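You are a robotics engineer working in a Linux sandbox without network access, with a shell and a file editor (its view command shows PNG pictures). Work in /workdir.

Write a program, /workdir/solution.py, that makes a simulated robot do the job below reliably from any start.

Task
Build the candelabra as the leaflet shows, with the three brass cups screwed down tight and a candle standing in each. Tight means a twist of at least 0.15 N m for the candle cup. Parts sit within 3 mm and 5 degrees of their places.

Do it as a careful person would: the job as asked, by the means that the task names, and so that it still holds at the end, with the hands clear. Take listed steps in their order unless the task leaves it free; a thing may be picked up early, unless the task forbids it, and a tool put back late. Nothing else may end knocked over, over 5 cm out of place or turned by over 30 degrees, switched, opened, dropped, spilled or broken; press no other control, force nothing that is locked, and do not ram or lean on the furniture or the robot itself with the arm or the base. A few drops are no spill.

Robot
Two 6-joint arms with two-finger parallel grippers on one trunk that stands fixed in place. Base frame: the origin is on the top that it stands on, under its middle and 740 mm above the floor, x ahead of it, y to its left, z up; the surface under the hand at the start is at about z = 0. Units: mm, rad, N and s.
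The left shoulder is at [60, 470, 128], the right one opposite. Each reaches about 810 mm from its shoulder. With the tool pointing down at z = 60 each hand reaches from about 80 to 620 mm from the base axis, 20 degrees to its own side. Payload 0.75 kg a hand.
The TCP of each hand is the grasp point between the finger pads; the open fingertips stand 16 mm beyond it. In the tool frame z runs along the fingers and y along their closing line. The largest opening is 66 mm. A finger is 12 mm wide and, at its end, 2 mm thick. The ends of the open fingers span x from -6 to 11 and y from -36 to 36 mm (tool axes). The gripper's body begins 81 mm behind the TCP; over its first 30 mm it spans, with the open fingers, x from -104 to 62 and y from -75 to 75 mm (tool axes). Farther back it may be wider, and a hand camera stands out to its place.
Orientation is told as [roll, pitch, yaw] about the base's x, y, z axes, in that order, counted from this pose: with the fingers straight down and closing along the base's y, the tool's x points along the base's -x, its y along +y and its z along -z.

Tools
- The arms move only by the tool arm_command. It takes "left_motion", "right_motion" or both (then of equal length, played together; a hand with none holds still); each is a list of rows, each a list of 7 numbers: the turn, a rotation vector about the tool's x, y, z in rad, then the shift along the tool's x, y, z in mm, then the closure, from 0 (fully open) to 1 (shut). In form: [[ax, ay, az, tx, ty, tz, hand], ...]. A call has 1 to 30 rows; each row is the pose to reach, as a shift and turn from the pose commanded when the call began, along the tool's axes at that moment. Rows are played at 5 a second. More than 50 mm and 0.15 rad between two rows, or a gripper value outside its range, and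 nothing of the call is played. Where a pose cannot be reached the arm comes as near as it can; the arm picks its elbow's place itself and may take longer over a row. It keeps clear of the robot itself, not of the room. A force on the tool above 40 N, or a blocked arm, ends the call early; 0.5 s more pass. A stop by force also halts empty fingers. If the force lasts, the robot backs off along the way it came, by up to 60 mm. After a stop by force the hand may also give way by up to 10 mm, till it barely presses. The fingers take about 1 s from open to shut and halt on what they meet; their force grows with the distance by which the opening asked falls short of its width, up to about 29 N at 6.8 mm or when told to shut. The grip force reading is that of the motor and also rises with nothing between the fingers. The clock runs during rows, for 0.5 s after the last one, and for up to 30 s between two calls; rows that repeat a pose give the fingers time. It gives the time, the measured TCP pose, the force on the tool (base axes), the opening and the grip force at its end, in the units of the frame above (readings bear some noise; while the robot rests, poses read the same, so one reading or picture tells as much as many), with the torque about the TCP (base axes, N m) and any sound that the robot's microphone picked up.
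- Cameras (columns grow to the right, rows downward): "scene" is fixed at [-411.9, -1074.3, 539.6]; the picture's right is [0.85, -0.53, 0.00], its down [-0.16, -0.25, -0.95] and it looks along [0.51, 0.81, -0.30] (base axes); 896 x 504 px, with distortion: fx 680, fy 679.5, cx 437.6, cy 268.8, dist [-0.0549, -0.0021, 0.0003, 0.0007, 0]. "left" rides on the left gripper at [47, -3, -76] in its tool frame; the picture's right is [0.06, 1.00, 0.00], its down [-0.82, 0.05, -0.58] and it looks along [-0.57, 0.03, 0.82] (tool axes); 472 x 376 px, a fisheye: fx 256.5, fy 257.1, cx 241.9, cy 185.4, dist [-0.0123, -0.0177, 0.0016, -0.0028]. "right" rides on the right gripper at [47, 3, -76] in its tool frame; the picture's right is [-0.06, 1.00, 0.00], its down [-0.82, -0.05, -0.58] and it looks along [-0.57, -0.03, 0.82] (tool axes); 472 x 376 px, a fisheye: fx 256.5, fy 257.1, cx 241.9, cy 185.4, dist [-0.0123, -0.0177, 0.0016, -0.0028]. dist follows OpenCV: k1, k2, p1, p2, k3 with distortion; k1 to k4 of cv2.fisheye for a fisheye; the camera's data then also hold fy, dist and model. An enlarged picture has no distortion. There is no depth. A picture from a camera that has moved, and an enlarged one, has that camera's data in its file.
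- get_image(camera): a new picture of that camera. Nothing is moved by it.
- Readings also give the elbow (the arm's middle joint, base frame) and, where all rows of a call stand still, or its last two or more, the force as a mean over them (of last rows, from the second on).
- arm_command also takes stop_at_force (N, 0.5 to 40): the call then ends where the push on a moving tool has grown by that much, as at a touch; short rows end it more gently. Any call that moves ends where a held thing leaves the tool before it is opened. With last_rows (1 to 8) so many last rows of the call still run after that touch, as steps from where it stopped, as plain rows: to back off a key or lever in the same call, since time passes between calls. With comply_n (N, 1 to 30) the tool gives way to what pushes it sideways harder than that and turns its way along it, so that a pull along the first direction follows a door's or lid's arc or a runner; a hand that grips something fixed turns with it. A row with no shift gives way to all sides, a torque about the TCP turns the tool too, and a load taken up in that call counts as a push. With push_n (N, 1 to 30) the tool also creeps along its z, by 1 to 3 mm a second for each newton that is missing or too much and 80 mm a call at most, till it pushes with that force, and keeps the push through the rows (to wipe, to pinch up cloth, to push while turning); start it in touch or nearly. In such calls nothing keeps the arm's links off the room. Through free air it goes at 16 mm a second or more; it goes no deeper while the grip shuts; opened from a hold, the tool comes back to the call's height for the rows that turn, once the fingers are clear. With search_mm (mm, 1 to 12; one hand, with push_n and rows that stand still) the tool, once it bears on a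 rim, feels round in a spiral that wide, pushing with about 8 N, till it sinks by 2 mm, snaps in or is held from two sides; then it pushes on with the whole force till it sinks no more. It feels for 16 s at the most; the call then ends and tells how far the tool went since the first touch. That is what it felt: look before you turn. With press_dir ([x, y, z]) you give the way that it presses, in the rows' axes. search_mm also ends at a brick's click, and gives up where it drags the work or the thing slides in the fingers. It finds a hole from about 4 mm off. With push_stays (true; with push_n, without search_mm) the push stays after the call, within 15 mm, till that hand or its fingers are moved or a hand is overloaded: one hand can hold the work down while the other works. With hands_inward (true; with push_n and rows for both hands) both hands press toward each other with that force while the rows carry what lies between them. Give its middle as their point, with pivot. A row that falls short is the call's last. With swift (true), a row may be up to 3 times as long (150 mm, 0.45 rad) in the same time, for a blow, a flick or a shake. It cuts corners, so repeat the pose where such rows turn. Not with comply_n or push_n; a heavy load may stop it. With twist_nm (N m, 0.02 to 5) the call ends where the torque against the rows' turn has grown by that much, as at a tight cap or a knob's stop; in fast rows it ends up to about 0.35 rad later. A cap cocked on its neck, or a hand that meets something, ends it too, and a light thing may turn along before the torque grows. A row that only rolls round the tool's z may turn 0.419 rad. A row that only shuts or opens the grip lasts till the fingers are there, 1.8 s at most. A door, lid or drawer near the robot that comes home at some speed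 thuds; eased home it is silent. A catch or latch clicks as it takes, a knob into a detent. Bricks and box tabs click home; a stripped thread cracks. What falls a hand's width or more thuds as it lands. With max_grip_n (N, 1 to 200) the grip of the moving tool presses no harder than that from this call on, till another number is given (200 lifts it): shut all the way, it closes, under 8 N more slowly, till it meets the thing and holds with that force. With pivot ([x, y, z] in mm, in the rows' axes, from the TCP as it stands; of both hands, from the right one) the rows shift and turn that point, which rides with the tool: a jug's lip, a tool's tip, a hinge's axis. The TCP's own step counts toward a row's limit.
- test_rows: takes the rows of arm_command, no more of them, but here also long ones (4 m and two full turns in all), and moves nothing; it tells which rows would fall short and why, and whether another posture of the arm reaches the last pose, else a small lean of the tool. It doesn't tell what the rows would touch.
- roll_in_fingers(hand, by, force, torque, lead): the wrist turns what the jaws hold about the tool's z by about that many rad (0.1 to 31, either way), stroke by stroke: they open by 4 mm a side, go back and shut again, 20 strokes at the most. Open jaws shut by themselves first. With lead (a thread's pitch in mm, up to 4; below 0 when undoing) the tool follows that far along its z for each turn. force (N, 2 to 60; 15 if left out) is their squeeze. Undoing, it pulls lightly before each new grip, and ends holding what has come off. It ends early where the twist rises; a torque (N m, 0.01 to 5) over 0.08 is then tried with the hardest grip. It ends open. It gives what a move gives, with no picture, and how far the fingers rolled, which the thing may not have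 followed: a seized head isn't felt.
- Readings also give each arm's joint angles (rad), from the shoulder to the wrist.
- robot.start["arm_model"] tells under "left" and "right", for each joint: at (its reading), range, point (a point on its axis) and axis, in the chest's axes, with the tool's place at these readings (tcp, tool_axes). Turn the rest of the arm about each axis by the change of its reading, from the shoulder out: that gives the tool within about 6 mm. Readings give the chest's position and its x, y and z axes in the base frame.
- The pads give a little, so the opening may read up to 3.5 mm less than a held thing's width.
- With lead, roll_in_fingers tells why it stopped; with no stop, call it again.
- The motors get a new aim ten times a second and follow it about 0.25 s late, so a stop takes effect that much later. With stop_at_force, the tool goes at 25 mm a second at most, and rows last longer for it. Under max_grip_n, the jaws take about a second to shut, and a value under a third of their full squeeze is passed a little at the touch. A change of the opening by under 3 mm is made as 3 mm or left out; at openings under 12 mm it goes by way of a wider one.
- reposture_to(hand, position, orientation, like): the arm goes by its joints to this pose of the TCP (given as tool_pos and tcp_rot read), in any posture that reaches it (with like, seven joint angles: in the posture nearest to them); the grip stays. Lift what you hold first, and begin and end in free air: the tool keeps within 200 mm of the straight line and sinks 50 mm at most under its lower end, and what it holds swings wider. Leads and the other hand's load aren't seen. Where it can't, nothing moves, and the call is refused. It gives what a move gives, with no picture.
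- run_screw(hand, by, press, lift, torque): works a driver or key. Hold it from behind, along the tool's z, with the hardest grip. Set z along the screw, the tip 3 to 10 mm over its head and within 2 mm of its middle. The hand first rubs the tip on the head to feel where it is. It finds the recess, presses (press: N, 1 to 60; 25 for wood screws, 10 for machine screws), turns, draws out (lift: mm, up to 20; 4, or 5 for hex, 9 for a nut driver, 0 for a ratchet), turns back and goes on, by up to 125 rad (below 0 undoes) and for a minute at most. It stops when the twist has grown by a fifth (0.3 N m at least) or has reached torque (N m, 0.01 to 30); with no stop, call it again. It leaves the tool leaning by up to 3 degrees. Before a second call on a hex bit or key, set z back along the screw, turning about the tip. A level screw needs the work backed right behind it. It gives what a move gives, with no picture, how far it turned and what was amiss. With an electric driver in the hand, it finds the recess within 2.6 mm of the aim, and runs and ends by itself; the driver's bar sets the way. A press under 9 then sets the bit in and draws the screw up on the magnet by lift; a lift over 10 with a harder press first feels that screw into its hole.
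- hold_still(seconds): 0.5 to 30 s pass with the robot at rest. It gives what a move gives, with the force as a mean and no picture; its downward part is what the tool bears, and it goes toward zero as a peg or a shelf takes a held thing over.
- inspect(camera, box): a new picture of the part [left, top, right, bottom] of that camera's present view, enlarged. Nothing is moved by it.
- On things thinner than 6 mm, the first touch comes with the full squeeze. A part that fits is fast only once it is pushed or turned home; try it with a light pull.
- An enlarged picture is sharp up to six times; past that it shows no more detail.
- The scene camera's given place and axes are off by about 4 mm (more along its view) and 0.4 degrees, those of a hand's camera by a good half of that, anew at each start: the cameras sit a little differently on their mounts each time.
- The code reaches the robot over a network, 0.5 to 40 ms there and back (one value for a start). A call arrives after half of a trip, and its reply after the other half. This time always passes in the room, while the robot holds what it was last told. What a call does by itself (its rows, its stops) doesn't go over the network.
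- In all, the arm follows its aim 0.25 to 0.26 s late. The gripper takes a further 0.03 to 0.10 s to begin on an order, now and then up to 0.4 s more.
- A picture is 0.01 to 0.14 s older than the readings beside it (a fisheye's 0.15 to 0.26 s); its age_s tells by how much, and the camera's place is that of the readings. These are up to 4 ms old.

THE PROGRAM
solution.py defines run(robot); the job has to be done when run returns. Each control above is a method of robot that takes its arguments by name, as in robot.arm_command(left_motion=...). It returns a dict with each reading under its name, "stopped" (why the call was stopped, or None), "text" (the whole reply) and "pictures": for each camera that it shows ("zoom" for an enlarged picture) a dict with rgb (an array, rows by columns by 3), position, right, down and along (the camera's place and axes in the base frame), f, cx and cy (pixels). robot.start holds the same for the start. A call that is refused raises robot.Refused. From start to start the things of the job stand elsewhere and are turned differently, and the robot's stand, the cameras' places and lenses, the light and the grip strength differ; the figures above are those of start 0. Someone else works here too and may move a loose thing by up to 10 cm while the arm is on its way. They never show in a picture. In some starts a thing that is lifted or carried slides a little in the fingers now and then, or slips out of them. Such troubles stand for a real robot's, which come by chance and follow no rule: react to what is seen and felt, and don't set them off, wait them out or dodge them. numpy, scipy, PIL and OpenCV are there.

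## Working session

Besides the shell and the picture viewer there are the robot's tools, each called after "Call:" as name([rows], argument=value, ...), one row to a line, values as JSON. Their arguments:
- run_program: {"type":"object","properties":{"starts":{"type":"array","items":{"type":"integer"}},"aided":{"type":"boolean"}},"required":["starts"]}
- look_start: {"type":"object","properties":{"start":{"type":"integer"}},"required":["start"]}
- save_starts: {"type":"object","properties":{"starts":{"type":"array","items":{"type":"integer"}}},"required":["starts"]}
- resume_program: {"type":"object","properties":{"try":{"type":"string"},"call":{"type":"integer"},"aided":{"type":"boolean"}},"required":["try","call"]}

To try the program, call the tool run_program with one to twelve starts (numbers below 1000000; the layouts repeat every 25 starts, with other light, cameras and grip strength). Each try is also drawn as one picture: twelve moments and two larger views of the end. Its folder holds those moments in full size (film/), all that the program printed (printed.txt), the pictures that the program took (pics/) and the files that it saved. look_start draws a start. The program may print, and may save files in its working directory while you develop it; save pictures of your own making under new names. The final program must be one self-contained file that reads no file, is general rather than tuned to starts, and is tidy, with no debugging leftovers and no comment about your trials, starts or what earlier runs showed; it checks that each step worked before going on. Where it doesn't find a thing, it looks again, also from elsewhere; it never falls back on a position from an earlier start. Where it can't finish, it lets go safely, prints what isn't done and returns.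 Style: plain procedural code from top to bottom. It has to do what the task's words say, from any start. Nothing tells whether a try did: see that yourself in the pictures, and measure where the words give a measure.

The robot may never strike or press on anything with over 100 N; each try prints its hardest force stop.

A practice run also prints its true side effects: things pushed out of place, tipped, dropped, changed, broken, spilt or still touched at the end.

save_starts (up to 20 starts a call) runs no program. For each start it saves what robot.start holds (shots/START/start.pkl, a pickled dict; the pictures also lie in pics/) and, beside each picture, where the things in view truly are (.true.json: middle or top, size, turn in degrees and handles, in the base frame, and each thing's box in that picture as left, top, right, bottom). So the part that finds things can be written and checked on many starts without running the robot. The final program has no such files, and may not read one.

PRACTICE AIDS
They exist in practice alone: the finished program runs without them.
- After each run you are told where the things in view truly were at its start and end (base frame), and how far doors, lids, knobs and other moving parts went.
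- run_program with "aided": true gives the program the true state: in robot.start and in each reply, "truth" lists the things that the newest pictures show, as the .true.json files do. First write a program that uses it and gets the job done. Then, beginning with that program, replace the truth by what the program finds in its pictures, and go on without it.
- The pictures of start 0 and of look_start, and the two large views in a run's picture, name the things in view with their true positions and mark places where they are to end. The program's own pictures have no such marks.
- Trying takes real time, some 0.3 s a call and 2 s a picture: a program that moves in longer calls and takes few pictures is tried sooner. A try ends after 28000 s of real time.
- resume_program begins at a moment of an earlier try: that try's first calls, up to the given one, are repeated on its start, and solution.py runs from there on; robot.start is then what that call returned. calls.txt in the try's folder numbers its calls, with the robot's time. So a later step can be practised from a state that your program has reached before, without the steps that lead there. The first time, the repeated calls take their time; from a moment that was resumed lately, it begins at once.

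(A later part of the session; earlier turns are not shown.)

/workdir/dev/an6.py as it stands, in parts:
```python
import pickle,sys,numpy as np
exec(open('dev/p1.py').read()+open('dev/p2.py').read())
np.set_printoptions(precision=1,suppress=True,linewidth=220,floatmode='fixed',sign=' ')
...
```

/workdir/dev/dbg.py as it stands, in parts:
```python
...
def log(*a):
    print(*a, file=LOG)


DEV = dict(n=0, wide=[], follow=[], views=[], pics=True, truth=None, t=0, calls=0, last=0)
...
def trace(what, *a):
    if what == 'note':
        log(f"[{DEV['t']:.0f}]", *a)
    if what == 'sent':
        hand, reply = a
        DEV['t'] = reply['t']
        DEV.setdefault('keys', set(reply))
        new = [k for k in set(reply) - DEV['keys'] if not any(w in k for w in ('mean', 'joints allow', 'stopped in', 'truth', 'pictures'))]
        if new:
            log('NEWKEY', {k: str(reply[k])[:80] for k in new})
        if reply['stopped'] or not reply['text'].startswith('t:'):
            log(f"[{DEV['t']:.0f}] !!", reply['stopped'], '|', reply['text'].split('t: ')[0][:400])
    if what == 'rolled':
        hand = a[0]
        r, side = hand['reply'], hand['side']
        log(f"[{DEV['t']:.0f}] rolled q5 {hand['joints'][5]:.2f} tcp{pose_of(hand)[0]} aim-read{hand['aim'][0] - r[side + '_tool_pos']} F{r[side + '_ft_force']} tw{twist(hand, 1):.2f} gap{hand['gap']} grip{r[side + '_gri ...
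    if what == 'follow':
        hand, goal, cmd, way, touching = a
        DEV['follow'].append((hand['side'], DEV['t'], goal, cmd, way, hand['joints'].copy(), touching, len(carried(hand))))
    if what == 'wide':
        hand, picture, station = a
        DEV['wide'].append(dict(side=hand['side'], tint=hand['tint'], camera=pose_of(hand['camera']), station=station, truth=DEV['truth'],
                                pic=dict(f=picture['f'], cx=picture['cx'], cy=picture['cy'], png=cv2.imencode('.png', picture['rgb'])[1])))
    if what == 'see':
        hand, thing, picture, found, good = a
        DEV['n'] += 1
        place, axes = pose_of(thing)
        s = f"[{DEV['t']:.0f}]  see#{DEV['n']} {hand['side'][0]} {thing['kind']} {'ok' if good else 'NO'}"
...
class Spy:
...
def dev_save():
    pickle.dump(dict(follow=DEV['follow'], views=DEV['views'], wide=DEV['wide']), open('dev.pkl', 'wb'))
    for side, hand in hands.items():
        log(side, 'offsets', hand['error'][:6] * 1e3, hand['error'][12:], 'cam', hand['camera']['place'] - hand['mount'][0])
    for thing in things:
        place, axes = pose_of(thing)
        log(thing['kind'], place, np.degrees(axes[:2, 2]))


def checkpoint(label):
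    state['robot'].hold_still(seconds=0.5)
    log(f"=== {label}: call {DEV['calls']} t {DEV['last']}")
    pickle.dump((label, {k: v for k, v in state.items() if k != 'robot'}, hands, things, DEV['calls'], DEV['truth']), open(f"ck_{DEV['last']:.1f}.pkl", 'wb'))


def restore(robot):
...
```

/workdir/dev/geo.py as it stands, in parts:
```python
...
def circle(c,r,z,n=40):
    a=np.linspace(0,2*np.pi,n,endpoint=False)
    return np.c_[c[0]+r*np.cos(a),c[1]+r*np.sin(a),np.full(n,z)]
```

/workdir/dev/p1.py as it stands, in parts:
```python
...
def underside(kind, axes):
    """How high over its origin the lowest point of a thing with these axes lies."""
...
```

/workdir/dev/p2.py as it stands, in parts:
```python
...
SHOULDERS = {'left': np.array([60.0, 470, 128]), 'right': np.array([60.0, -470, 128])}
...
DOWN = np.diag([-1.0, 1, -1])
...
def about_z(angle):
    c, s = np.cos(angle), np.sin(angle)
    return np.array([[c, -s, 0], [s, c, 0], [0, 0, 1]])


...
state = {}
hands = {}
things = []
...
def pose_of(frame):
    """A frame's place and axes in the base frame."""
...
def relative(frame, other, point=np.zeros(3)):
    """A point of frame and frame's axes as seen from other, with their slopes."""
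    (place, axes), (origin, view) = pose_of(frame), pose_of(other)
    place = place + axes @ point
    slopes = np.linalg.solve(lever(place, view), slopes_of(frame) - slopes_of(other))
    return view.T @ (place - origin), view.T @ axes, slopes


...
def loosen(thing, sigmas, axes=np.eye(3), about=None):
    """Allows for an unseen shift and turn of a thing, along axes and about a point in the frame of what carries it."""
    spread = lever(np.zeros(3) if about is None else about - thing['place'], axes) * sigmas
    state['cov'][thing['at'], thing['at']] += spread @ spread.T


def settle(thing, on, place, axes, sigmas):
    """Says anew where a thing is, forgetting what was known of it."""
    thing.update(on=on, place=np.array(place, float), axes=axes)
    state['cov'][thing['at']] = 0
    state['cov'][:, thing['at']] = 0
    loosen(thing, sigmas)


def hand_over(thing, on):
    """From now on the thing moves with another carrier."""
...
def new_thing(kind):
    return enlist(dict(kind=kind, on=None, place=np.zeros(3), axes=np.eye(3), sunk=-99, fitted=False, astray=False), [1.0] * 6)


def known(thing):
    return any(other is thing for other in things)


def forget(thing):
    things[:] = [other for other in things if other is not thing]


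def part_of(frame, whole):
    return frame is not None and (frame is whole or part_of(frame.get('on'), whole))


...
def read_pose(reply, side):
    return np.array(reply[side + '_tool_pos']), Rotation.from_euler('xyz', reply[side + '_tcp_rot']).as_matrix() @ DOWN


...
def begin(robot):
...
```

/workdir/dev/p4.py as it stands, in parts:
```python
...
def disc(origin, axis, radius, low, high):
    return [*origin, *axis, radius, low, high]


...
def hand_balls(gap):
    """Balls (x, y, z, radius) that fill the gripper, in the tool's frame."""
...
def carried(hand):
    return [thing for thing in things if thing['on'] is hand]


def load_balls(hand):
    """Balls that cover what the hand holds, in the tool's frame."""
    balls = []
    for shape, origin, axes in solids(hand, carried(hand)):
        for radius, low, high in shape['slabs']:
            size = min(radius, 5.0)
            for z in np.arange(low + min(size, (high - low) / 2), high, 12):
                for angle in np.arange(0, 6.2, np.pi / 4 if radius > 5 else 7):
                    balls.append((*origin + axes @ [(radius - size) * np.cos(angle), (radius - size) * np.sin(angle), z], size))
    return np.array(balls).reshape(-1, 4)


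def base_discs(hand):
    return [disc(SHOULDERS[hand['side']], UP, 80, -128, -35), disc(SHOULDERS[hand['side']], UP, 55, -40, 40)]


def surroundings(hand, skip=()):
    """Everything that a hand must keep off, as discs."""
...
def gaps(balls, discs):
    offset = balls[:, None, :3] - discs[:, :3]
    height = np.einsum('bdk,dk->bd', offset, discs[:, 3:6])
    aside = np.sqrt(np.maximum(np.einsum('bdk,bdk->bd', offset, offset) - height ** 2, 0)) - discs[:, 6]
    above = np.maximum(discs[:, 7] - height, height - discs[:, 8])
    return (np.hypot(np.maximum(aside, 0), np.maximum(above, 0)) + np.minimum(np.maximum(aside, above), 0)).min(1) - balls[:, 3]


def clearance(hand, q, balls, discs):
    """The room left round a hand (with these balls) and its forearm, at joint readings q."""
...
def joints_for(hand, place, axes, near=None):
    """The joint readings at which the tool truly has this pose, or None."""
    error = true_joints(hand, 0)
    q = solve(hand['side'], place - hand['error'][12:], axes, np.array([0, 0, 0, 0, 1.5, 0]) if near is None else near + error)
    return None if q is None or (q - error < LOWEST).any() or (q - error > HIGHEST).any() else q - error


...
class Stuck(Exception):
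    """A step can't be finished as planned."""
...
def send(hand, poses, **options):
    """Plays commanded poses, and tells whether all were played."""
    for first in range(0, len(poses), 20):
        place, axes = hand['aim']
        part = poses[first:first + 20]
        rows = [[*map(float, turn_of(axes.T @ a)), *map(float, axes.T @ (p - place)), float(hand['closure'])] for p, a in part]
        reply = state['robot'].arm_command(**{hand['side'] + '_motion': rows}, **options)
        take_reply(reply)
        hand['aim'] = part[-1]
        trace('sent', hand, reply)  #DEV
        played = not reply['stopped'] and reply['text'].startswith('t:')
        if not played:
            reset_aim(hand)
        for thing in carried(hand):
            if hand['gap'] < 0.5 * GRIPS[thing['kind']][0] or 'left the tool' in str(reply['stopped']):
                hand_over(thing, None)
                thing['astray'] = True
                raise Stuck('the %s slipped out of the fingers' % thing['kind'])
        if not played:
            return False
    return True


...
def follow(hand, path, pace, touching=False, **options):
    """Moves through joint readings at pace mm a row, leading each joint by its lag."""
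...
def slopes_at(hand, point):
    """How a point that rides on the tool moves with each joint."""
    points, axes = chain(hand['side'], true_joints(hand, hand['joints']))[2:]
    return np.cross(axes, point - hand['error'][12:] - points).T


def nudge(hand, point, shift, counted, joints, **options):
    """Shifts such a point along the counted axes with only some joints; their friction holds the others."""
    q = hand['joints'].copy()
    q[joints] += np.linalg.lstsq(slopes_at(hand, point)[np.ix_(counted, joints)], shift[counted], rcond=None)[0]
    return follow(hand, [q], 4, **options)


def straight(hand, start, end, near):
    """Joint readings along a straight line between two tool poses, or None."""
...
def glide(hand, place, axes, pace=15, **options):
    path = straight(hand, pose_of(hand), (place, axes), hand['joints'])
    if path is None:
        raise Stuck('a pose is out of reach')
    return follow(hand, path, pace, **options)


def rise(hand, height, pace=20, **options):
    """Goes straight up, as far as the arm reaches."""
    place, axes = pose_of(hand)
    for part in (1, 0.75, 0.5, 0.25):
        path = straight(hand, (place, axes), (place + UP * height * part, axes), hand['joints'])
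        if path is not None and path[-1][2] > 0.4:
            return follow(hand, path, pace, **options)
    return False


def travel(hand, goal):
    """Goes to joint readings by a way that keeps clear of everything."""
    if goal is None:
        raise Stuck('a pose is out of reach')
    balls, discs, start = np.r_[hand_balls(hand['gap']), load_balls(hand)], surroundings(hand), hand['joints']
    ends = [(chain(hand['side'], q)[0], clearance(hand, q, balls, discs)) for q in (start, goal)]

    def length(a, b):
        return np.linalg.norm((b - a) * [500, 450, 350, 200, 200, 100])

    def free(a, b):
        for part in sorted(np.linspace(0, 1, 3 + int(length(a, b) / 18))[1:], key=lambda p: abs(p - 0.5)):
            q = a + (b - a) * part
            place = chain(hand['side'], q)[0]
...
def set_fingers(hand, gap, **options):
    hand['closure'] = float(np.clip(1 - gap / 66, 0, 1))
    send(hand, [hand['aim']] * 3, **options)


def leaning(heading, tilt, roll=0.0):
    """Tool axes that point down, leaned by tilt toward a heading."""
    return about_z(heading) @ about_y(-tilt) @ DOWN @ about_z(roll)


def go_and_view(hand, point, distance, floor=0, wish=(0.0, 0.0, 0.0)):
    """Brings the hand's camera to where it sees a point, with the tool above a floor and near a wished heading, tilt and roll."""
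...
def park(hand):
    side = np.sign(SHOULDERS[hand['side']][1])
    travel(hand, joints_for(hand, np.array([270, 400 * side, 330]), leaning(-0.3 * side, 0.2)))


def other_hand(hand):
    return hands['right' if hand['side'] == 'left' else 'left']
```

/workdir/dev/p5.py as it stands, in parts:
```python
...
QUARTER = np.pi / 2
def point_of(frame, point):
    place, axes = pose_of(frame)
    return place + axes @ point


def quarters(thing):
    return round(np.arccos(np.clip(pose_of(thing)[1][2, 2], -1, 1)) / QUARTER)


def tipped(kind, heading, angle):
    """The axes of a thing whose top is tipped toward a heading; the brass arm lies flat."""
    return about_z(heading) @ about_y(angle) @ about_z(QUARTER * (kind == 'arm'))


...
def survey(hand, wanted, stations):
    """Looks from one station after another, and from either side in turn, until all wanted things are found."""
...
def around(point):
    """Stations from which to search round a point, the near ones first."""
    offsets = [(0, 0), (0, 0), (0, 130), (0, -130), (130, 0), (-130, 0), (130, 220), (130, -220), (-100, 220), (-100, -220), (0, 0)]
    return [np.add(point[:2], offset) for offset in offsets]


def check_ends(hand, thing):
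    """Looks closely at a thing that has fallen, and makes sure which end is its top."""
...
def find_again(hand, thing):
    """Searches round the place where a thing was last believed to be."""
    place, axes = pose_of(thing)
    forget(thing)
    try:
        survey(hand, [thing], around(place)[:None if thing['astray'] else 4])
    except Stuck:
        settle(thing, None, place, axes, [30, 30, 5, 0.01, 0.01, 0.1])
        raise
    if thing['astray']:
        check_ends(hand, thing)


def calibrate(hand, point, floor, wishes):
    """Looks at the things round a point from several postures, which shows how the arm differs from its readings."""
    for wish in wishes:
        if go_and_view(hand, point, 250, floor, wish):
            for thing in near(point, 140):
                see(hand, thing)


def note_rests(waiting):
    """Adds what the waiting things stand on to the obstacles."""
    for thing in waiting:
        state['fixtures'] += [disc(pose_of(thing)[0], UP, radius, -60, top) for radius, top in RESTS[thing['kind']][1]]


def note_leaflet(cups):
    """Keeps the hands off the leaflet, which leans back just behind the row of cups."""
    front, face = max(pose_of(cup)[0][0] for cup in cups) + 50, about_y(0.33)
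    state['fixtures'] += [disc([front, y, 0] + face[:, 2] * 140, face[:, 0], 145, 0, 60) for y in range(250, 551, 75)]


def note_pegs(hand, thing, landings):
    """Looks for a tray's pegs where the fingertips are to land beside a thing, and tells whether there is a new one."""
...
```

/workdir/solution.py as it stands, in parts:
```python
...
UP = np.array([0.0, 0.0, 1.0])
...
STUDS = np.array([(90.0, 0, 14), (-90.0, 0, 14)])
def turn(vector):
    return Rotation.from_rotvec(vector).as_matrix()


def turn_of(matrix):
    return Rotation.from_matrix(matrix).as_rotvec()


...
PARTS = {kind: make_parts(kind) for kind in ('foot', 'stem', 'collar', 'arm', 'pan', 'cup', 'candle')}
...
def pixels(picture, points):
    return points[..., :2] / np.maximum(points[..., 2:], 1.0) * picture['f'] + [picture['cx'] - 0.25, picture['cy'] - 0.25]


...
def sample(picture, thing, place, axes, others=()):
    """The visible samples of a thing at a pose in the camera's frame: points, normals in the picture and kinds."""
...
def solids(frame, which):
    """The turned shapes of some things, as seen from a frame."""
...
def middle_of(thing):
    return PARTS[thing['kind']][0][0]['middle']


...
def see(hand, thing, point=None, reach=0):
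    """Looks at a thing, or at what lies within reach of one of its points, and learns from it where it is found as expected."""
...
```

```bash
cd /workdir && python3 - <<'EOF'
import re
def sub(path, old, new):
    s = open(path).read()
    assert s.count(old) == 1, (path, old, s.count(old))
    open(path, 'w').write(s.replace(old, new))

sub('dev/p4.py', '''def load_balls(hand):
    """Balls that cover what the hand holds, in the tool's frame."""
    balls = []
    for shape, origin, axes in solids(hand, carried(hand)):
''', '''def balls_of(shapes):
    """Balls that cover some turned shapes."""
    balls = []
    for shape, origin, axes in shapes:
''')
sub('dev/p4.py', '''def base_discs(hand):''', '''def laden_balls(hand):
    return np.r_[hand_balls(hand['gap']), balls_of(solids(hand, carried(hand)))]


def base_discs(hand):''')
sub('dev/p4.py', "np.r_[hand_balls(hand['gap']), load_balls(hand)], surroundings(hand), hand['joints']", "laden_balls(hand), surroundings(hand), hand['joints']")
sub('dev/p4.py', "np.r_[hand_balls(hand['gap']), load_balls(hand)], surroundings(hand)\n", "laden_balls(hand), surroundings(hand)\n")
sub('dev/p4.py', '''                hand_over(thing, None)
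                thing['astray'] = True
                raise''', '''                lose(thing)
                raise''')
sub('dev/p4.py', '''def rise(hand, height, pace=20, **options):
    """Goes straight up, as far as the arm reaches."""
    place, axes = pose_of(hand)
    for part in (1, 0.75, 0.5, 0.25):
        path = straight(hand, (place, axes), (place + UP * height * part, axes), hand['joints'])
        if path is not None and path[-1][2] > 0.4:
            return follow(hand, path, pace, **options)
    return False
''', '''def shift_by(hand, shift, pace=20):
    """Shifts the tool in a straight line, as far as the arm reaches."""
    place, axes = pose_of(hand)
    for part in (1, 0.75, 0.5, 0.25):
        path = straight(hand, (place, axes), (place + shift * part, axes), hand['joints'])
        if path is not None and path[-1][2] > min(0.4, hand['joints'][2]):
            return follow(hand, path, pace)
    return False
''')
sub('dev/p2.py', '''def part_of(frame, whole):''', '''def lose(thing):
    """Notes that a thing may lie in any way, somewhere below where it was last."""
    hand_over(thing, None)
    forget(thing)
    thing['astray'] = True


def part_of(frame, whole):''')
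sub('dev/p5.py', '''    place, axes = pose_of(thing)
    forget(thing)
    try:
        survey(hand, [thing], around(place)[:None if thing['astray'] else 4])
    except Stuck:
        settle(thing, None, place, axes, [30, 30, 5, 0.01, 0.01, 0.1])
        raise
    if thing['astray']:
        check_ends(hand, thing)
''', '''    place, axes = pose_of(thing)
    go_and_view(hand, place * [1, 1, 0], 370, 290, (0, -0.2, 0))
    forget(thing)
    try:
        survey(hand, [thing], around(place)[:None if thing['astray'] else 4])
    except Stuck:
        settle(thing, None, place, axes, [30, 30, 5, 0.01, 0.01, 0.1])
        lose(thing)
        raise
    if thing['astray']:
        check_ends(hand, thing)
    base = [*point_of(thing, middle_of(thing))[:2], thing['place'][2] + underside(thing['kind'], thing['axes']) + 6, 0]
    state['fixtures'] = [fixture for fixture in state['fixtures'] if gaps(np.array([base]), np.array([fixture]))[0] > 0
                         or thing['kind'] in ('arm', 'candle') and not thing['astray']]
''')
EOF
cat > dev/p6.py <<'EOF'


# ---------------------------------------------------------------- taking and putting down

# For each kind: its width, how high on it the pads bear, how far beyond the TCP on the fingers, and the tool's tilts.
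GRIPS = {'foot': (8, 135, 5, (0, 0.2, 0.4, 0.6)), 'stem': (52, 36, 3, (0.45, 0.6, 0.75)), 'collar': (28, 8.5, 11.5, (0.3, 0.45, 0.6)),
         'arm': (26, 19, 5, (0.3, 0.45, 0.6)), 'pan': (52, 10, 11, (0, -0.2, -0.4)), 'cup': (29, 24, 6, (0,)),
         'candle': (21, 58, 3, (0.6, 0.72, 0.85))}
SPINS = [about_z(angle) for angle in np.arange(0, 2 * np.pi, np.pi / 16)]


def tool_for(hold, place, axes, back=0):
    """The tool pose that has a thing with this hold (its pose in the tool's frame) at a place and axes, or so far short of it."""
    tool = axes @ hold[1].T
    return place - tool @ (hold[0] + UP * back), tool


def hold_of(thing):
    return thing['place'], thing['axes']


def open_gap(thing):
    return min(66, GRIPS[thing['kind']][0] + 16)


def best_placing(hand, thing, hold, targets, lift):
    """Of some target poses for a thing, the one that the hand serves best, also lift mm higher: its cost and the pose."""
    balls, discs = hand_balls(open_gap(thing)), surroundings(hand, [thing])
    square = np.eye(3) if thing['kind'] == 'arm' else about_z(np.arctan2(*hold[1][1, :2]))
    options = []
    for place, axes in targets:
        postures = [joints_for(hand, *tool_for(hold, place + UP * height, axes @ square)) for height in (0, lift)]
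        cost = max(map(strain, postures))
        if thing['kind'] == 'cup' and cost < np.inf and place[2] > 100:
            cost += (postures[0][5] + 2) ** 2
        options.append((cost, (place, axes @ square), postures))
    best = np.inf, None
    for cost, pose, postures in sorted(options, key=lambda option: option[0]):
        if cost >= best[0]:
            break
        room = min(clearance(hand, q, balls, discs) for q in postures)
        if room > 0.5 and cost + 6 / (room + 1) < best[0]:
            best = cost + 6 / (room + 1), pose
    return best


def holds(thing, tilt):
    """The ways to hold a thing with the tool at a tilt to its axis, the closing line level and the fingertips off the ground."""
    height, depth = GRIPS[thing['kind']][1:3]
    axes, headings = pose_of(thing)[1], np.arange(0, 2 * np.pi, np.pi / 12)
    if quarters(thing) == 1:
        headings = [np.arctan2(-axes[2, 1], -axes[2, 0])]
        height, depth = (28, 13) if thing['kind'] == 'arm' else (height, depth)
    for heading in headings:
        grip = leaning(heading, tilt).T
        up = grip @ axes[2]
        tips = height * axes[2, 2] + (16 - depth) * up[2] - 6 * abs(up[0]) - underside(thing['kind'], axes)
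        yield UP * depth - grip @ UP * height - up * max(0, 1.4 - tips), grip


def plan_grip(hand, thing, tilts, targets, lift):
    """The hold with which the hand can both take a thing and bring it to one of the targets, or None."""
    balls, discs = np.r_[hand_balls(open_gap(thing)), hand_balls(GRIPS[thing['kind']][0] + 4)], surroundings(hand)
    above_tips = hand_balls(open_gap(thing))
    above_tips = above_tips[above_tips[:, 2] < -5]
    best = np.inf, None
    for tilt in tilts:
        placing = None
        for hold in holds(thing, tilt):
            postures = [joints_for(hand, *tool_for(hold, *pose_of(thing), back)) for back in (0, 25, 60)]
            cost = max(map(strain, postures)) + 15 * max(0, -tilt)
            if cost >= best[0] or min(clearance(hand, q, balls, discs) for q in postures) < -1.5:
                continue
            room = min(clearance(hand, q, above_tips, discs) for q in postures)
            if placing is None or thing['kind'] == 'arm':
                placing = best_placing(hand, thing, hold, targets, lift)[0]
            if room > 2 and cost + 15 / room + placing < best[0]:
                best = cost + 15 / room + placing, hold
    trace('note', f'grip {thing["kind"]} q{quarters(thing)} cost {best[0]:.1f}', best[1] and np.degrees(np.arccos(-best[1][1][2, 2])))  #DEV
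    return best[1]


def home_in(hand, goal, tolerance, tries=6):
    """Brings the tool within a tolerance of a pose (given by a function, as the belief may change); gives up where it is held back."""
    ahead = [np.inf, np.inf]
    for _ in range(tries):
        (place, axes), (wanted, wanted_axes) = pose_of(hand), goal()
        miss, square = wanted - place, np.linalg.norm(turn_of(axes @ wanted_axes.T)) < 0.03
        trace('note', '   home', miss, np.degrees(turn_of(axes @ wanted_axes.T)))  #DEV
        ahead.append(miss @ axes[:, 2])
        if square and np.linalg.norm(miss * [1, 1, 0.7]) < tolerance:
            return True
        if ahead[-1] > max(3, 0.7 * ahead[-3]):
            break
        if square and np.linalg.norm(miss) < 4 and abs(ahead[-1]) < tolerance:
            nudge(hand, place, miss, [0, 1, 2], [3, 4])
        elif not glide(hand, wanted, wanted_axes) and hand['reply']['stopped']:
            break
    return False


def allow_slip(thing, amount):
    """A held thing may slide between the pads and swing about the line that joins them; the arm may also turn on its hub."""
    loosen(thing, np.array([1, 0.2, 1, 0.005, 0.03, 0.005]) * amount, about=UP * GRIPS[thing['kind']][2])
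    loosen(thing, [0, 0, 0, 0, 0, 0.1 * amount * (thing['kind'] == 'arm')], thing['axes'])


def allow_nudges(amount=1.0):
    """The candelabra may have slid a little, and its arm may have swung."""
    for thing in things:
        if thing['fitted']:
            sigmas = {'foot': [1.5, 1.5, 0, 0, 0, 0.01], 'arm': [0.1, 0.1, 0.05, 0.004, 0.004, 0.04]}
            loosen(thing, np.array(sigmas.get(thing['kind'], [0.1, 0.1, 0.05, 0.002, 0.002, 0])) * amount)


def sighted(hand, thing, point=None, reach=0):
    """Sees a thing; where it is not as expected, looks again and allows for more of an unseen move."""
    lean = 0.01 if thing['kind'] == 'candle' or thing['astray'] and thing['kind'] != 'foot' else 0.003
    for amount in (0, 2, 5):
        if thing['on'] is hand:
            allow_slip(thing, amount)
        elif thing['fitted']:
            allow_nudges(amount)
        else:
            loosen(thing, np.array([1.5, 1.5, 0.3, lean, lean, 0.03]) * amount)
        if see(hand, thing, point, reach):
            return True
    return False


def find(hand, thing, point=None, reach=0):
    if not sighted(hand, thing, point, reach):
        raise Stuck('the %s is not where it was expected' % thing['kind'])


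def fingertips(thing, tcp, tool):
    return [tcp + tool @ [0, sign * (open_gap(thing) / 2 - 1), 14] for sign in (1, -1)]


def take(hand, thing, tilts, targets, lift):
    """Takes a thing and lifts it clear of its rest; tells whether there was a hold that also serves one of the targets."""
    def goal(back):
        return tool_for(hold, *pose_of(thing), back)

    for _ in range(4):
        hold = plan_grip(hand, thing, tilts, targets, lift)
        if hold is None:
            return False
        set_fingers(hand, open_gap(thing))
        travel(hand, joints_for(hand, *goal(60)))
        find(hand, thing)
        if thing['kind'] not in ('pan', 'collar') or not note_pegs(hand, thing, fingertips(thing, *goal(0))):
            break
    home_in(hand, lambda: goal(28), 2.5, 2)
    find(hand, thing)
    for tolerance in (1.2, 0.8 if thing['kind'] == 'cup' else 1.3):
        if not home_in(hand, lambda: goal(0), tolerance) and np.linalg.norm(goal(0)[0] - pose_of(hand)[0]) > 3:
            if quarters(thing) != 1:
                state['fixtures'] += [disc(tip, UP, 3, -8, 3) for tip in fingertips(thing, *goal(0))]
            raise Stuck('the hand does not get to the %s' % thing['kind'])
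        if tolerance == 1.2:
            find(hand, thing)
    set_fingers(hand, 0)
    trace('note', 'gap', hand['gap'], hand['reply'][hand['side'] + '_grip_force'])  #DEV
    if abs(hand['gap'] + 1 - GRIPS[thing['kind']][0]) > 4:
        raise Stuck('the %s is not between the pads' % thing['kind'])
    hand_over(thing, hand)
    loosen(thing, [0.7, 1.5, 0.7, 0.012, 0.012, 0.012])
    allow_slip(thing, 1)
    see(hand, thing)
    trace('note', 'hold', thing['place'] - hold[0], np.degrees(turn_of(thing['axes'] @ hold[1].T)))  #DEV
    shift_by(hand, UP * 34, 8)
    allow_slip(thing, 1)
    thing['sunk'] = -99
    find(hand, thing)
    trace('note', 'hold', thing['place'] - hold[0], np.degrees(turn_of(thing['axes'] @ hold[1].T)))  #DEV
    return True


def back_off(hand):
    shift_by(hand, -45 * pose_of(hand)[1][:, 2], 15)


def let_go(hand, thing, on):
    hand_over(thing, on)
    set_fingers(hand, open_gap(thing) - 4)
    back_off(hand)


def put_down(hand, thing, targets):
    """Sets the held thing on the table in one of the target poses."""
    def goal(height):
        return tool_for(hold_of(thing), pose[0] + UP * height, pose[1])

    pose = best_placing(hand, thing, hold_of(thing), targets, 25)[1]
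    if pose is None:
        raise Stuck('there is no room to put the %s down' % thing['kind'])
    travel(hand, joints_for(hand, *goal(25)))
    allow_slip(thing, 1)
    sighted(hand, thing)
    home_in(hand, lambda: goal(6), 3, 3)
    glide(hand, *goal(-5), 4, touching=True)
    let_go(hand, thing, None)
    settle(thing, None, [*thing['place'][:2], pose[0][2]], pose[1], [4, 4, 0.2, 0.002, 0.002, 0.01])


def free_spots(hand, thing, angle):
    """Poses on free table in easy reach of a hand, for a thing tipped by an angle; a lying one lies across that reach."""
    balls, discs, targets = balls_of(PARTS[thing['kind']]), surroundings(hand, [thing])[1:], []
    asides = (-1.7, -1.3, -0.9, 0.9, 1.3, 1.7) if 1 < angle < 2 else np.arange(0, 6.2, np.pi / 4)
    for spot in (np.array([x, y, 0]) for x in range(130, 391, 26) for y in range(-160, 201, 30)):
        outward = (spot - SHOULDERS[hand['side']])[:2]
        for aside in asides if np.linalg.norm(outward) < 525 else ():
            axes = tipped(thing['kind'], np.arctan2(*outward[::-1]) + aside, angle)
            place = spot - axes @ middle_of(thing) * [1, 1, 0] - UP * underside(thing['kind'], axes)
            targets.append((gaps(np.c_[balls[:, :3] @ axes.T + place, balls[:, 3]], discs).min(), place, axes))
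    roomiest = max(target[0] for target in targets)
    return [(place, axes) for room, place, axes in targets if room > max(10, min(45, roomiest - 15))]


def set_right(hand, thing):
    """Gives a thing that can't be taken as it lies a quarter turn toward upright, or else a better place."""
    count = quarters(thing)
    ways = [(count * QUARTER - np.array([0.6, 0.7, 0.8]), (count - 1) * (QUARTER - 0.15))] if count and thing['kind'] != 'arm' else []
    ways.append((count * QUARTER + np.array([0, 0.35, -0.35, 0.7]), count * QUARTER))
    for helper in (hand, other_hand(hand)):
        if helper is not hand:
            park(hand)
        for tilts, angle in ways:
            targets = free_spots(hand, thing, angle)
            if take(helper, thing, tilts, targets, 25):
                put_down(helper, thing, targets)
                thing['astray'] = True
                if helper is not hand:
                    park(helper)
                return find_again(hand, thing)
    raise Stuck('there is no room to grip the %s' % thing['kind'])


def fetch(hand, thing, targets, lift):
    """Takes a thing in a hold that serves one of the targets, setting it right first where need be."""
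    for _ in range(4):
        tilts = (GRIPS[thing['kind']][3], () if thing['kind'] in ('pan', 'cup') else (0.7, 0.85, 1.0), ())[quarters(thing)]
        if take(hand, thing, tilts, targets, lift):
            return
        set_right(hand, thing)
    raise Stuck('the %s does not come to lie right' % thing['kind'])


# ---------------------------------------------------------------- fitting

def find_candelabra(hand):
    """Looks where the candelabra stands now, and how its arm is turned."""
    foot = state['foot']
    loosen(foot, [12, 12, 0, 0, 0, 0.03])
    if not (known(foot) and go_and_view(hand, point_of(foot, UP * 70), 280, 250, (0, 0.3, 0)) and see(hand, foot)):
        find_again(hand, foot)
    for thing in things:
        if thing['fitted'] and thing['kind'] == 'arm':
            loosen(thing, [0, 0, 0, 0, 0, 0.08])
            find(hand, thing)


def look_at_frame(hand):
    """Takes a look at the parts that carry the others."""
    for thing in things:
        if thing['fitted'] and thing['kind'] in ('foot', 'arm'):
            see(hand, thing)


def lower_onto(hand, thing, host, seat, tip, spins):
    """Brings the held thing over a seat of the host and lowers it past the tip that stands this high above the seat."""
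    def point(height):
        return point_of(host, seat + UP * height)

    pose = best_placing(hand, thing, hold_of(thing), [(point(0), axes) for axes in spins], tip + 30)[1]
    if pose is None:
        raise Stuck('there is no room to place the %s' % thing['kind'])

    def goal(height):
        return tool_for(hold_of(thing), point(height), pose[1])

    def miss():
        """How high the thing is over the tip, and how far beside it the shoulder alone would lower it."""
        place = pose_of(thing)[0]
        way = slopes_at(hand, place)[:, 1]
        height = (place - point(tip))[2]
        trace('note', '  offset', place - point(tip), np.degrees(relative(thing, host)[1][:2, 2]), hand['reply'][hand['side'] + '_ft_force'])  #DEV
        return height, place - way * height / way[2] - point(tip)

    def look():
        see(hand, host, seat + UP * (tip - 5), 25)
        find(hand, thing)

    def centre(tolerance):
        for _ in range(6):
            aside = miss()[1]
            if np.linalg.norm(aside) < tolerance:
                break
            nudge(hand, pose_of(thing)[0], -aside, [0, 1], [3, 4])

    def sink(height, touching=False):
        nudge(hand, pose_of(thing)[0], UP * (height - miss()[0]), [2], [1], touching=touching)

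    tcp, tool = goal(tip + 30)
    travel(hand, joints_for(hand, tcp - tool[:, 0] * {'pan': 42, 'cup': 15}.get(thing['kind'], 0), tool))
    allow_slip(thing, 0.6)
    find(hand, thing)
    look_at_frame(hand)
    find(hand, host, seat + UP * (tip - 5), 25)
    for _ in range(5):
        for _ in range(4):
            q = joints_for(hand, *goal(tip))
            if q is None:
                raise Stuck('the place of the %s is out of reach' % thing['kind'])
            q[1] += 13 / slopes_at(hand, point(tip))[2, 1]
            follow(hand, [q], 12)
            height, aside = miss()
            if np.linalg.norm(aside) < 3 and abs(height - 13) < 4:
                break
        look()
        centre(1.2)
        for _ in range(4):
            if miss()[0] < 6:
                break
            sink(4)
        look()
        centre(0.5)
        sink(-4 if thing['kind'] == 'cup' else -8, True)
        allow_slip(thing, 1)
        allow_nudges(0.5)
        look()
        if miss()[0] < (-0.6 if thing['kind'] == 'cup' else -2.5):
            break
        trace('note', 'RETRY')  #DEV
    else:
        raise Stuck('the %s does not go on' % thing['kind'])
    if thing['kind'] != 'cup':
        if tip > 15:
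            for height in np.linspace(tip - 8, 4, 2 + int(tip / 40))[1:]:
                glide(hand, *goal(height), 8)
                miss()  #DEV
        sink(-tip - 2, True)
        miss()  #DEV


def check_seat(hand, thing, host, seat):
    """Looks how far a part that was let go is off its seat, and notes whether it is fitted; a cup is once its thread has caught."""
    play = 0.025 if thing['kind'] == 'candle' else 0.008
    axes = pose_of(host)[1].T @ pose_of(thing)[1]
    allow_nudges()
    settle(thing, host, seat, about_z(np.arctan2(axes[1, 0], axes[0, 0])), [0.4, 0.4, 2, play, play, 0.1])
    forget(thing)
    things.append(thing)
    thing['fitted'] = True
    look_at_frame(hand)
    off = np.linalg.norm(thing['place'] - seat) if sighted(hand, thing) else np.inf
    thing['fitted'] = bool(off < (5.8 if thing['kind'] == 'cup' else 2.8))
    trace('note', 'placed', thing['kind'], thing['place'] - seat, np.degrees(thing['axes'][:2, 2]), thing['fitted'])  #DEV
    return off


PITCH = 1.25
FIRM, ENOUGH, LEAST = 0.27, 0.235, 0.205


def twist(hand, count):
    """The wrist's torque about the tool's z as a mean of some readings; about 0.04 N m of it is the joint's own friction."""
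    felt = []
    while len(felt) < count:
        if felt:
            send(hand, [hand['aim']])
        felt.append(-np.array(hand['reply'][hand['side'] + '_torque']) @ read_pose(hand['reply'], hand['side'])[1][:, 2])
    return np.mean(felt)


def roll(hand, angle, **options):
    """Turns the wrist and sinks as the thread does."""
    place, axes = hand['aim']
    angles = np.linspace(0, angle, 2 + int(angle / 0.125))[1:]
    done = send(hand, [(place + axes[:, 2] * PITCH * a / (2 * np.pi), axes @ about_z(a)) for a in angles], **options)
    trace('rolled', hand)  #DEV
    return done


def run_down(hand, far_to_go):
    """Turns a held cup as far as the wrist goes, and tells whether it came to bear before that."""
    for _ in range(50):
        if hand['joints'][5] > 2.4:
            return False
        if not (roll(hand, min(2.4, 2.55 - hand['joints'][5]), twist_nm=0.12) if far_to_go else roll(hand, 0.12)):
            break
        if twist(hand, 1) > 0.09 and twist(hand, 3) > 0.105:
            break
    return True


def tighten(hand):
    """Turns a held cup in small steps until it is tight or the pads slip, and gives the torque that it bore."""
    start, gap, best = pose_of(hand)[0], hand['gap'], 0.0
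    for _ in range(12):
        roll(hand, 0.035)
        best = max(best, twist(hand, 3 if twist(hand, 1) > 0.17 else 1))
        if best > FIRM or np.linalg.norm(pose_of(hand)[0] - start) > 3 or hand['gap'] < max(23, gap - 1.2):
            break
    trace('note', f'felt {best:.3f} in {_ + 1} steps, drift {np.linalg.norm(pose_of(hand)[0] - start):.1f}, gap {gap} {hand["gap"]}')  #DEV
    return best


def askew(cup):
    """Whether a held cup's axis is too far off the wrist's for screwing."""
    return np.linalg.norm(cup['axes'][:2, 2]) > 0.08 or np.linalg.norm(cup['place'][:2]) > 3


def screw_down(hand, cup, host, seat):
    """Screws on a cup stroke by stroke, pressing lightly so that the thread does not lift the candelabra."""
    def goal(back=0):
        tool = pose_of(hand)[1]
        return point_of(cup, UP * (sum(GRIPS['cup'][1:3]) + back)), turn(np.cross(tool[:, 2], -pose_of(host)[1][:, 2])) @ tool

    if not carried(hand):
        above = joints_for(hand, goal(35)[0], DOWN)
        travel(hand, None if above is None else np.r_[above[:5], -2.5])
        find(hand, cup)
    height, torques = 5.0, [0.0]
    for _ in range(12):
        if not carried(hand):
            if not home_in(hand, goal, 0.8) and np.linalg.norm(goal()[0] - pose_of(hand)[0]) > 3:
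                raise Stuck('the hand does not get to the cup')
            set_fingers(hand, 0)
            nudge(hand, pose_of(hand)[0], -2.5 * UP, [2], [1], touching=True)
            trace('rolled', hand)  #DEV
        torques.append(tighten(hand) if torques[-1] > 0.16 or run_down(hand, height > 2.3) else 0.0)
        follow(hand, [hand['joints']], 8, touching=True)
        if carried(hand):
            allow_slip(cup, 1)
            allow_nudges()
            look_at_frame(hand)
            if sighted(hand, cup) and (relative(cup, host)[0] - seat)[2] > 5.3:
                raise Stuck('the thread of the cup does not catch')
            trace('note', 'caught', relative(cup, host)[0] - seat)  #DEV
            hand_over(cup, host)
        set_fingers(hand, 42)
        tight = max(torques) >= (ENOUGH if sum(torque > 0.16 for torque in torques) < 4 else LEAST)
        if not tight:
            q = joints_for(hand, *goal(), hand['joints'])
            follow(hand, [np.r_[(hand['joints'] if q is None else q)[:5], -2.5]], 45)
        height = check_seat(hand, cup, host, seat)
        if tight and height < 1.8:
            back_off(hand)
            return
        if tight or not cup['fitted']:
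            raise Stuck('the cup does not run down its thread')
    raise Stuck('the cup does not get tight')


def over_seat(thing, host, seat, tip):
    offset = pose_of(thing)[0] - point_of(host, seat)
    return np.linalg.norm(offset[:2]) < 20 and -10 < offset[2] < tip + 50


def lift_off(hand, thing, host, seat, tip):
    if over_seat(thing, host, seat, tip):
        shift_by(hand, UP * max(5, (point_of(host, seat + UP * (tip + 25)) - pose_of(thing)[0])[2]), 8)


def take_stock(hand, thing, host, seat, tip):
    """Frees the hand, and looks what has become of the candelabra and of the part that is to go on it."""
    at_seat = over_seat(thing, host, seat, tip)
    if carried(hand):
        lift_off(hand, thing, host, seat, tip)
        return find_candelabra(hand)
    set_fingers(hand, open_gap(thing))
    back_off(hand)
    find_candelabra(hand)
    if at_seat:
        for aside in (0.3, -0.5, 0.9):
            if go_and_view(hand, point_of(host, seat + middle_of(thing)), 230, 150, (aside, 0.5, 0)) and check_seat(hand, thing, host, seat) < np.inf:
                return
        thing['fitted'] = False
        lose(thing)
    find_again(hand, thing)


def fit_part(hand, thing, host, seat, tip, spins=SPINS):
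    """Fits a part on its seat, over the tip that stands this high above it; after a mishap, takes stock and goes on."""
    for attempt in range(7):
        try:
            if attempt or thing['fitted']:
                take_stock(hand, thing, host, seat, tip)
            if not thing['fitted']:
                targets = [(point_of(host, seat), axes) for axes in spins]
                if carried(hand) and (thing['kind'] == 'cup' and askew(thing) or best_placing(hand, thing, hold_of(thing), targets, tip + 30)[1] is None):
                    put_down(hand, thing, free_spots(hand, thing, QUARTER * (thing['kind'] == 'arm')))
                    thing['astray'] = True
                    find_again(hand, thing)
                if not carried(hand):
                    fetch(hand, thing, targets, tip + 30)
                    lift_off(hand, thing, host, seat, tip)
                lower_onto(hand, thing, host, seat, tip, spins)
            if thing['kind'] == 'cup':
                if carried(hand) and askew(thing):
                    raise Stuck('the cup has slid in the fingers')
                screw_down(hand, thing, host, seat)
            elif carried(hand):
                let_go(hand, thing, host)
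                check_seat(hand, thing, host, seat)
            if thing['fitted']:
                return
            raise Stuck('the %s does not sit right' % thing['kind'])
        except Stuck as trouble:
            print('Setback:', trouble)
            trace('note', 'TROUBLE', trouble)  #DEV
    thing['fitted'] = False
    raise Stuck('the %s could not be fitted' % thing['kind'])
EOF
cat > dev/p7.py <<'EOF'


# ---------------------------------------------------------------- the job

# Where both hands reach the candelabra, and how its arm is turned so that both ends lie about as far from either shoulder.
SITE, ARM_YAW = np.array([262.0, 45, 0]), 0.44


def find_kit(foot, for_left, for_right):
    """Finds the parts, and learns from them how each arm differs from its readings."""
    left, right = hands['left'], hands['right']
    for hand in (left, right):
        shift_by(hand, UP * (320 - pose_of(hand)[0][2]))
    park(right)
    survey(left, [foot], [(260, 120), (330, 60), (180, 120), (260, 220), (260, 0), (380, 160)])
    calibrate(left, pose_of(foot)[0] + UP * 60, 260, [(0, 0, 1.4), (0.6, 0.5, 0), (-0.6, 0.5, 0)])
    survey(left, for_left, [(265, 375), (300, 430), (200, 330), (200, 460), (300, 300), (265, 375)])
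    note_leaflet([thing for thing in for_left if thing['kind'] == 'cup'])
    calibrate(left, np.mean([pose_of(thing)[0] for thing in for_left], 0), 200, [(0, 0, 1.4), (0, 0, -1.4)])
    stations = [(305, -295), (370, -310), (200, -350), (300, -180), (220, -220), (400, -400), (305, -295)]
    survey(right, for_right[:1], stations)
    calibrate(right, pose_of(for_right[0])[0] + UP * 35, 230, [(0, 0, 1.4), (0.6, 0.5, 0), (-0.6, 0.5, 0)])
    survey(right, for_right, stations)
    calibrate(right, np.mean([pose_of(thing)[0] for thing in for_right], 0), 200, [(0, 0, 1.4), (0, 0, -1.4)])
    note_rests(for_left + for_right)
    park(right)


def place_foot(foot):
    """The left hand carries the foot by its rod to the site, until the right hand finds it there."""
    left, right = hands['left'], hands['right']
    targets = [(SITE, axes) for axes in SPINS]
    for attempt in range(6):
        try:
            if attempt and not carried(left):
                set_fingers(left, open_gap(foot))
                back_off(left)
                park(right)
                find_again(left, foot)
            if np.linalg.norm(pose_of(foot)[0] - SITE) > 15 and not carried(left):
                fetch(left, foot, targets, 25)
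            if carried(left):
                put_down(left, foot, targets)
                find(left, foot)
            park(left)
            find_candelabra(right)
            calibrate(right, point_of(foot, UP * 60), 200, [(0.6, 0.6, 0.7), (-0.6, 0.6, -0.7)])
            find(right, foot)
            if np.linalg.norm(pose_of(foot)[0] - SITE) < 28:
                foot['fitted'] = True
                return
        except Stuck as trouble:
            print('Setback:', trouble)
            trace('note', 'TROUBLE', trouble)  #DEV
    raise Stuck('the foot could not be brought to where both hands reach it')


def change_to(hand):
    park(other_hand(hand))
    find_candelabra(hand)


def next_of(group):
    """The waiting part of a group that lies nearest to the middle of the table."""
    return min((thing for thing in group if not thing['fitted']), key=lambda thing: abs(thing['place'][1]))


def clear_hands():
    """Sets down whatever is still held, and takes the hands away."""
    for hand in hands.values():
        for step in ('put down', 'park'):
            try:
                if step == 'park':
                    park(hand)
                for thing in carried(hand):
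                    put_down(hand, thing, free_spots(hand, thing, QUARTER * (thing['kind'] in ('arm', 'candle'))))
            except (Stuck, state['robot'].Refused) as trouble:
                print('The %s hand could not %s: %s' % (hand['side'], step, trouble))
EOF
cat > dev/x1.py <<'EOF'


def run(robot):
    label = restore(robot)
    if label is None:
        begin(Spy(robot))
        state['kit'] = [new_thing(k) for k in ['foot', 'stem', 'collar', 'arm'] + ['pan'] * 3 + ['cup'] * 3 + ['candle'] * 3]
    left, right = hands['left'], hands['right']
    kit = state['kit']
    (foot, stem, collar, arm), pans, cups, candles = kit[:4], kit[4:7], kit[7:10], kit[10:]
    state['foot'] = foot

    def s_find():
        find_kit(foot, pans + cups, [stem, arm, collar] + candles)
        place_foot(foot)

    def s_stack():
        fit_part(right, stem, foot, UP * 34, 132)
        fit_part(right, collar, foot, UP * 109, 57)
        fit_part(right, arm, foot, UP * 123, 43, [about_z(ARM_YAW), about_z(ARM_YAW + np.pi)])

    def s_pans():
        change_to(left)
        for host, seat in ((foot, UP * 153), (arm, STUDS[0]), (arm, STUDS[1])):
            fit_part(left, next_of(pans), host, seat, 13)

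    def s_cups():
        for host, seat in ((foot, UP * 153), (arm, STUDS[0]), (arm, STUDS[1])):
            fit_part(left, next_of(cups), host, seat + UP * 5.4, 7.6)

    def s_candles():
        change_to(right)
        for cup in sorted(cups, key=lambda t: -np.linalg.norm(pose_of(t)[0] - SHOULDERS['right'])):
            fit_part(right, next_of(candles), cup, UP * 15, 21)
        for candle in candles:
            fit_part(right, candle, candle['on'], UP * 15, 21)

    steps = [s_find, s_stack, s_pans, s_cups, s_candles]
    try:
        for step in steps[[s.__name__ for s in steps].index(label) if label else 0:]:
            if step.__name__ != label:
                checkpoint(step.__name__)
            step()
        print('DONE')
    except Exception as trouble:
        import traceback
        log(traceback.format_exc())
        print('FAILED', step.__name__, repr(trouble))
    finally:
        dev_save()
    clear_hands()
EOF
python3 - <<'EOF'
def sub(path, old, new):
    s = open(path).read()
    assert s.count(old) == 1, (path, old, s.count(old))
    open(path, 'w').write(s.replace(old, new))
sub('/workdir/dev/dbg.py', "('mean', 'joints allow', 'stopped in', 'truth', 'pictures')", "('mean', 'joints allow', 'stopped in', 'truth', 'pictures', 'stops so far', 'out of reach')")
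sub('/workdir/dev/dbg.py', "    if what == 'wide':", '''    if what == 'peg':
        hand, thing, picture, found, score = a
        log(f"[{DEV['t']:.0f}]  peg {score:.2f} at {found} from thing {found - pose_of(thing)[0]}")
        if DEV.get('pegpic') is not picture:
            DEV['pegpic'] = picture
            DEV['n'] += 1
            origin, view = pose_of(hand['camera'])
            im = picture['rgb'].copy()
            for u in pixels(picture, sample(picture, dict(kind='peg', sunk=-99), view.T @ (found - origin), view.T)[0]):
                cv2.circle(im, tuple(np.int32(u * 16)), 14, (0, 255, 0), -1, cv2.LINE_AA, 4)
            im = im[::-1, ::-1, ::-1].copy()
            cv2.putText(im, f'{score:.2f}', (5, 40), 0, 1.3, (0, 0, 255), 3)
            cv2.imwrite(f"peg{DEV['n']:03d}.jpg", im)
            DEV.setdefault('pegs', []).append(dict(n=DEV['n'], tint=hand['tint'], camera=(origin, view), thing=(thing['kind'], *pose_of(thing)), truth=DEV['truth'], found=found, score=score,
                                                   pic=dict(f=picture['f'], cx=picture['cx'], cy=picture['cy'], png=cv2.imencode('.png', picture['rgb'])[1])))
    if what == 'wide':''')
sub('/workdir/dev/dbg.py', "wide=DEV['wide'])", "wide=DEV['wide'], pegs=DEV.get('pegs', []))")
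EOF
cat > dev/build.sh <<'EOF'
#!/bin/bash
# build.sh X... : development build with dev/X.py as the job
cd /workdir; cat dev/p[1-7].py dev/dbg.py $(for x in "$@"; do echo dev/$x.py; done) > solution.py; python3 -m py_compile solution.py
EOF
bash dev/build.sh x1; python3 -m pyflakes solution.py 2>&1 | head; grep -n "rise(\|load_balls\|seated(" dev/p[1-7].py
```

```text
python3.13: No module named pyflakes
```

Call:
run_program(starts=[25], aided=true)

```text
start 25: the program ran to its end; ended at 1167 s after 985 calls; force stops 1, the hardest at 44 N; side effects: none; picture: runs/027_start25/film.png
truly, at the start (base frame, mm): candelabra foot middle [242.0, 92.0, 83.0], turned -114.0 degrees; china stem middle [195.0, -250.0, 50.0], turned 180.0 degrees; brass collar middle [204.0, -384.0, 19.0], turned -177.0 degrees; brass arm middle [270.0, -310.0, 42.0], turned -90.0 degrees; drip pan middle [219.0, 449.0, 19.0], turned -179.0 degrees; dinner candle middle [365.0, -285.0, 78.0], turned 180.0 degrees; drip pan middle [224.0, 374.0, 19.0], turned 176.0 degrees; dinner candle middle [365.0, -345.0, 78.0], turned 180.0 degrees; drip pan middle [215.0, 304.0, 19.0], turned 178.0 degrees; dinner candle middle [365.0, -405.0, 78.0], turned 180.0 degrees; candle cup middle [282.0, 435.0, 30.0], turned 180.0 degrees; candle cup middle [282.0, 350.0, 30.0], turned 180.0 degrees; candle cup middle [282.0, 265.0, 30.0], turned 180.0 degrees; leaflet middle [441.0, 364.0, 133.0], turned -90.0 degrees
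truly, at the end (base frame, mm): candelabra foot middle [261.0, 46.0, 83.0], turned -118.0 degrees; china stem middle [262.0, 46.0, 72.0], turned -128.0 degrees; brass collar middle [262.0, 47.0, 116.0], turned -21.0 degrees; brass arm middle [262.0, 46.0, 125.0], turned 26.0 degrees; drip pan middle [342.0, 85.0, 143.0], turned 26.0 degrees; dinner candle middle [343.0, 85.0, 227.0], turned -58.0 degrees; drip pan middle [180.0, 7.0, 143.0], turned -147.0 degrees; dinner candle middle [261.0, 46.0, 243.0], turned -60.0 degrees; drip pan middle [262.0, 46.0, 159.0], turned -160.0 degrees; dinner candle middle [180.0, 7.0, 227.0], turned -26.0 degrees; candle cup middle [343.0, 85.0, 160.0], turned -74.0 degrees; candle cup middle [181.0, 7.0, 160.0], turned -32.0 degrees; candle cup middle [261.0, 46.0, 176.0], turned -99.0 degrees; leaflet middle [441.0, 364.0, 133.0], turned -90.0 degrees; jar medallion middle [160.0, 650.0, 16.0], turned -90.0 degrees
Setback: the hand does not get to the pan
DONE
```

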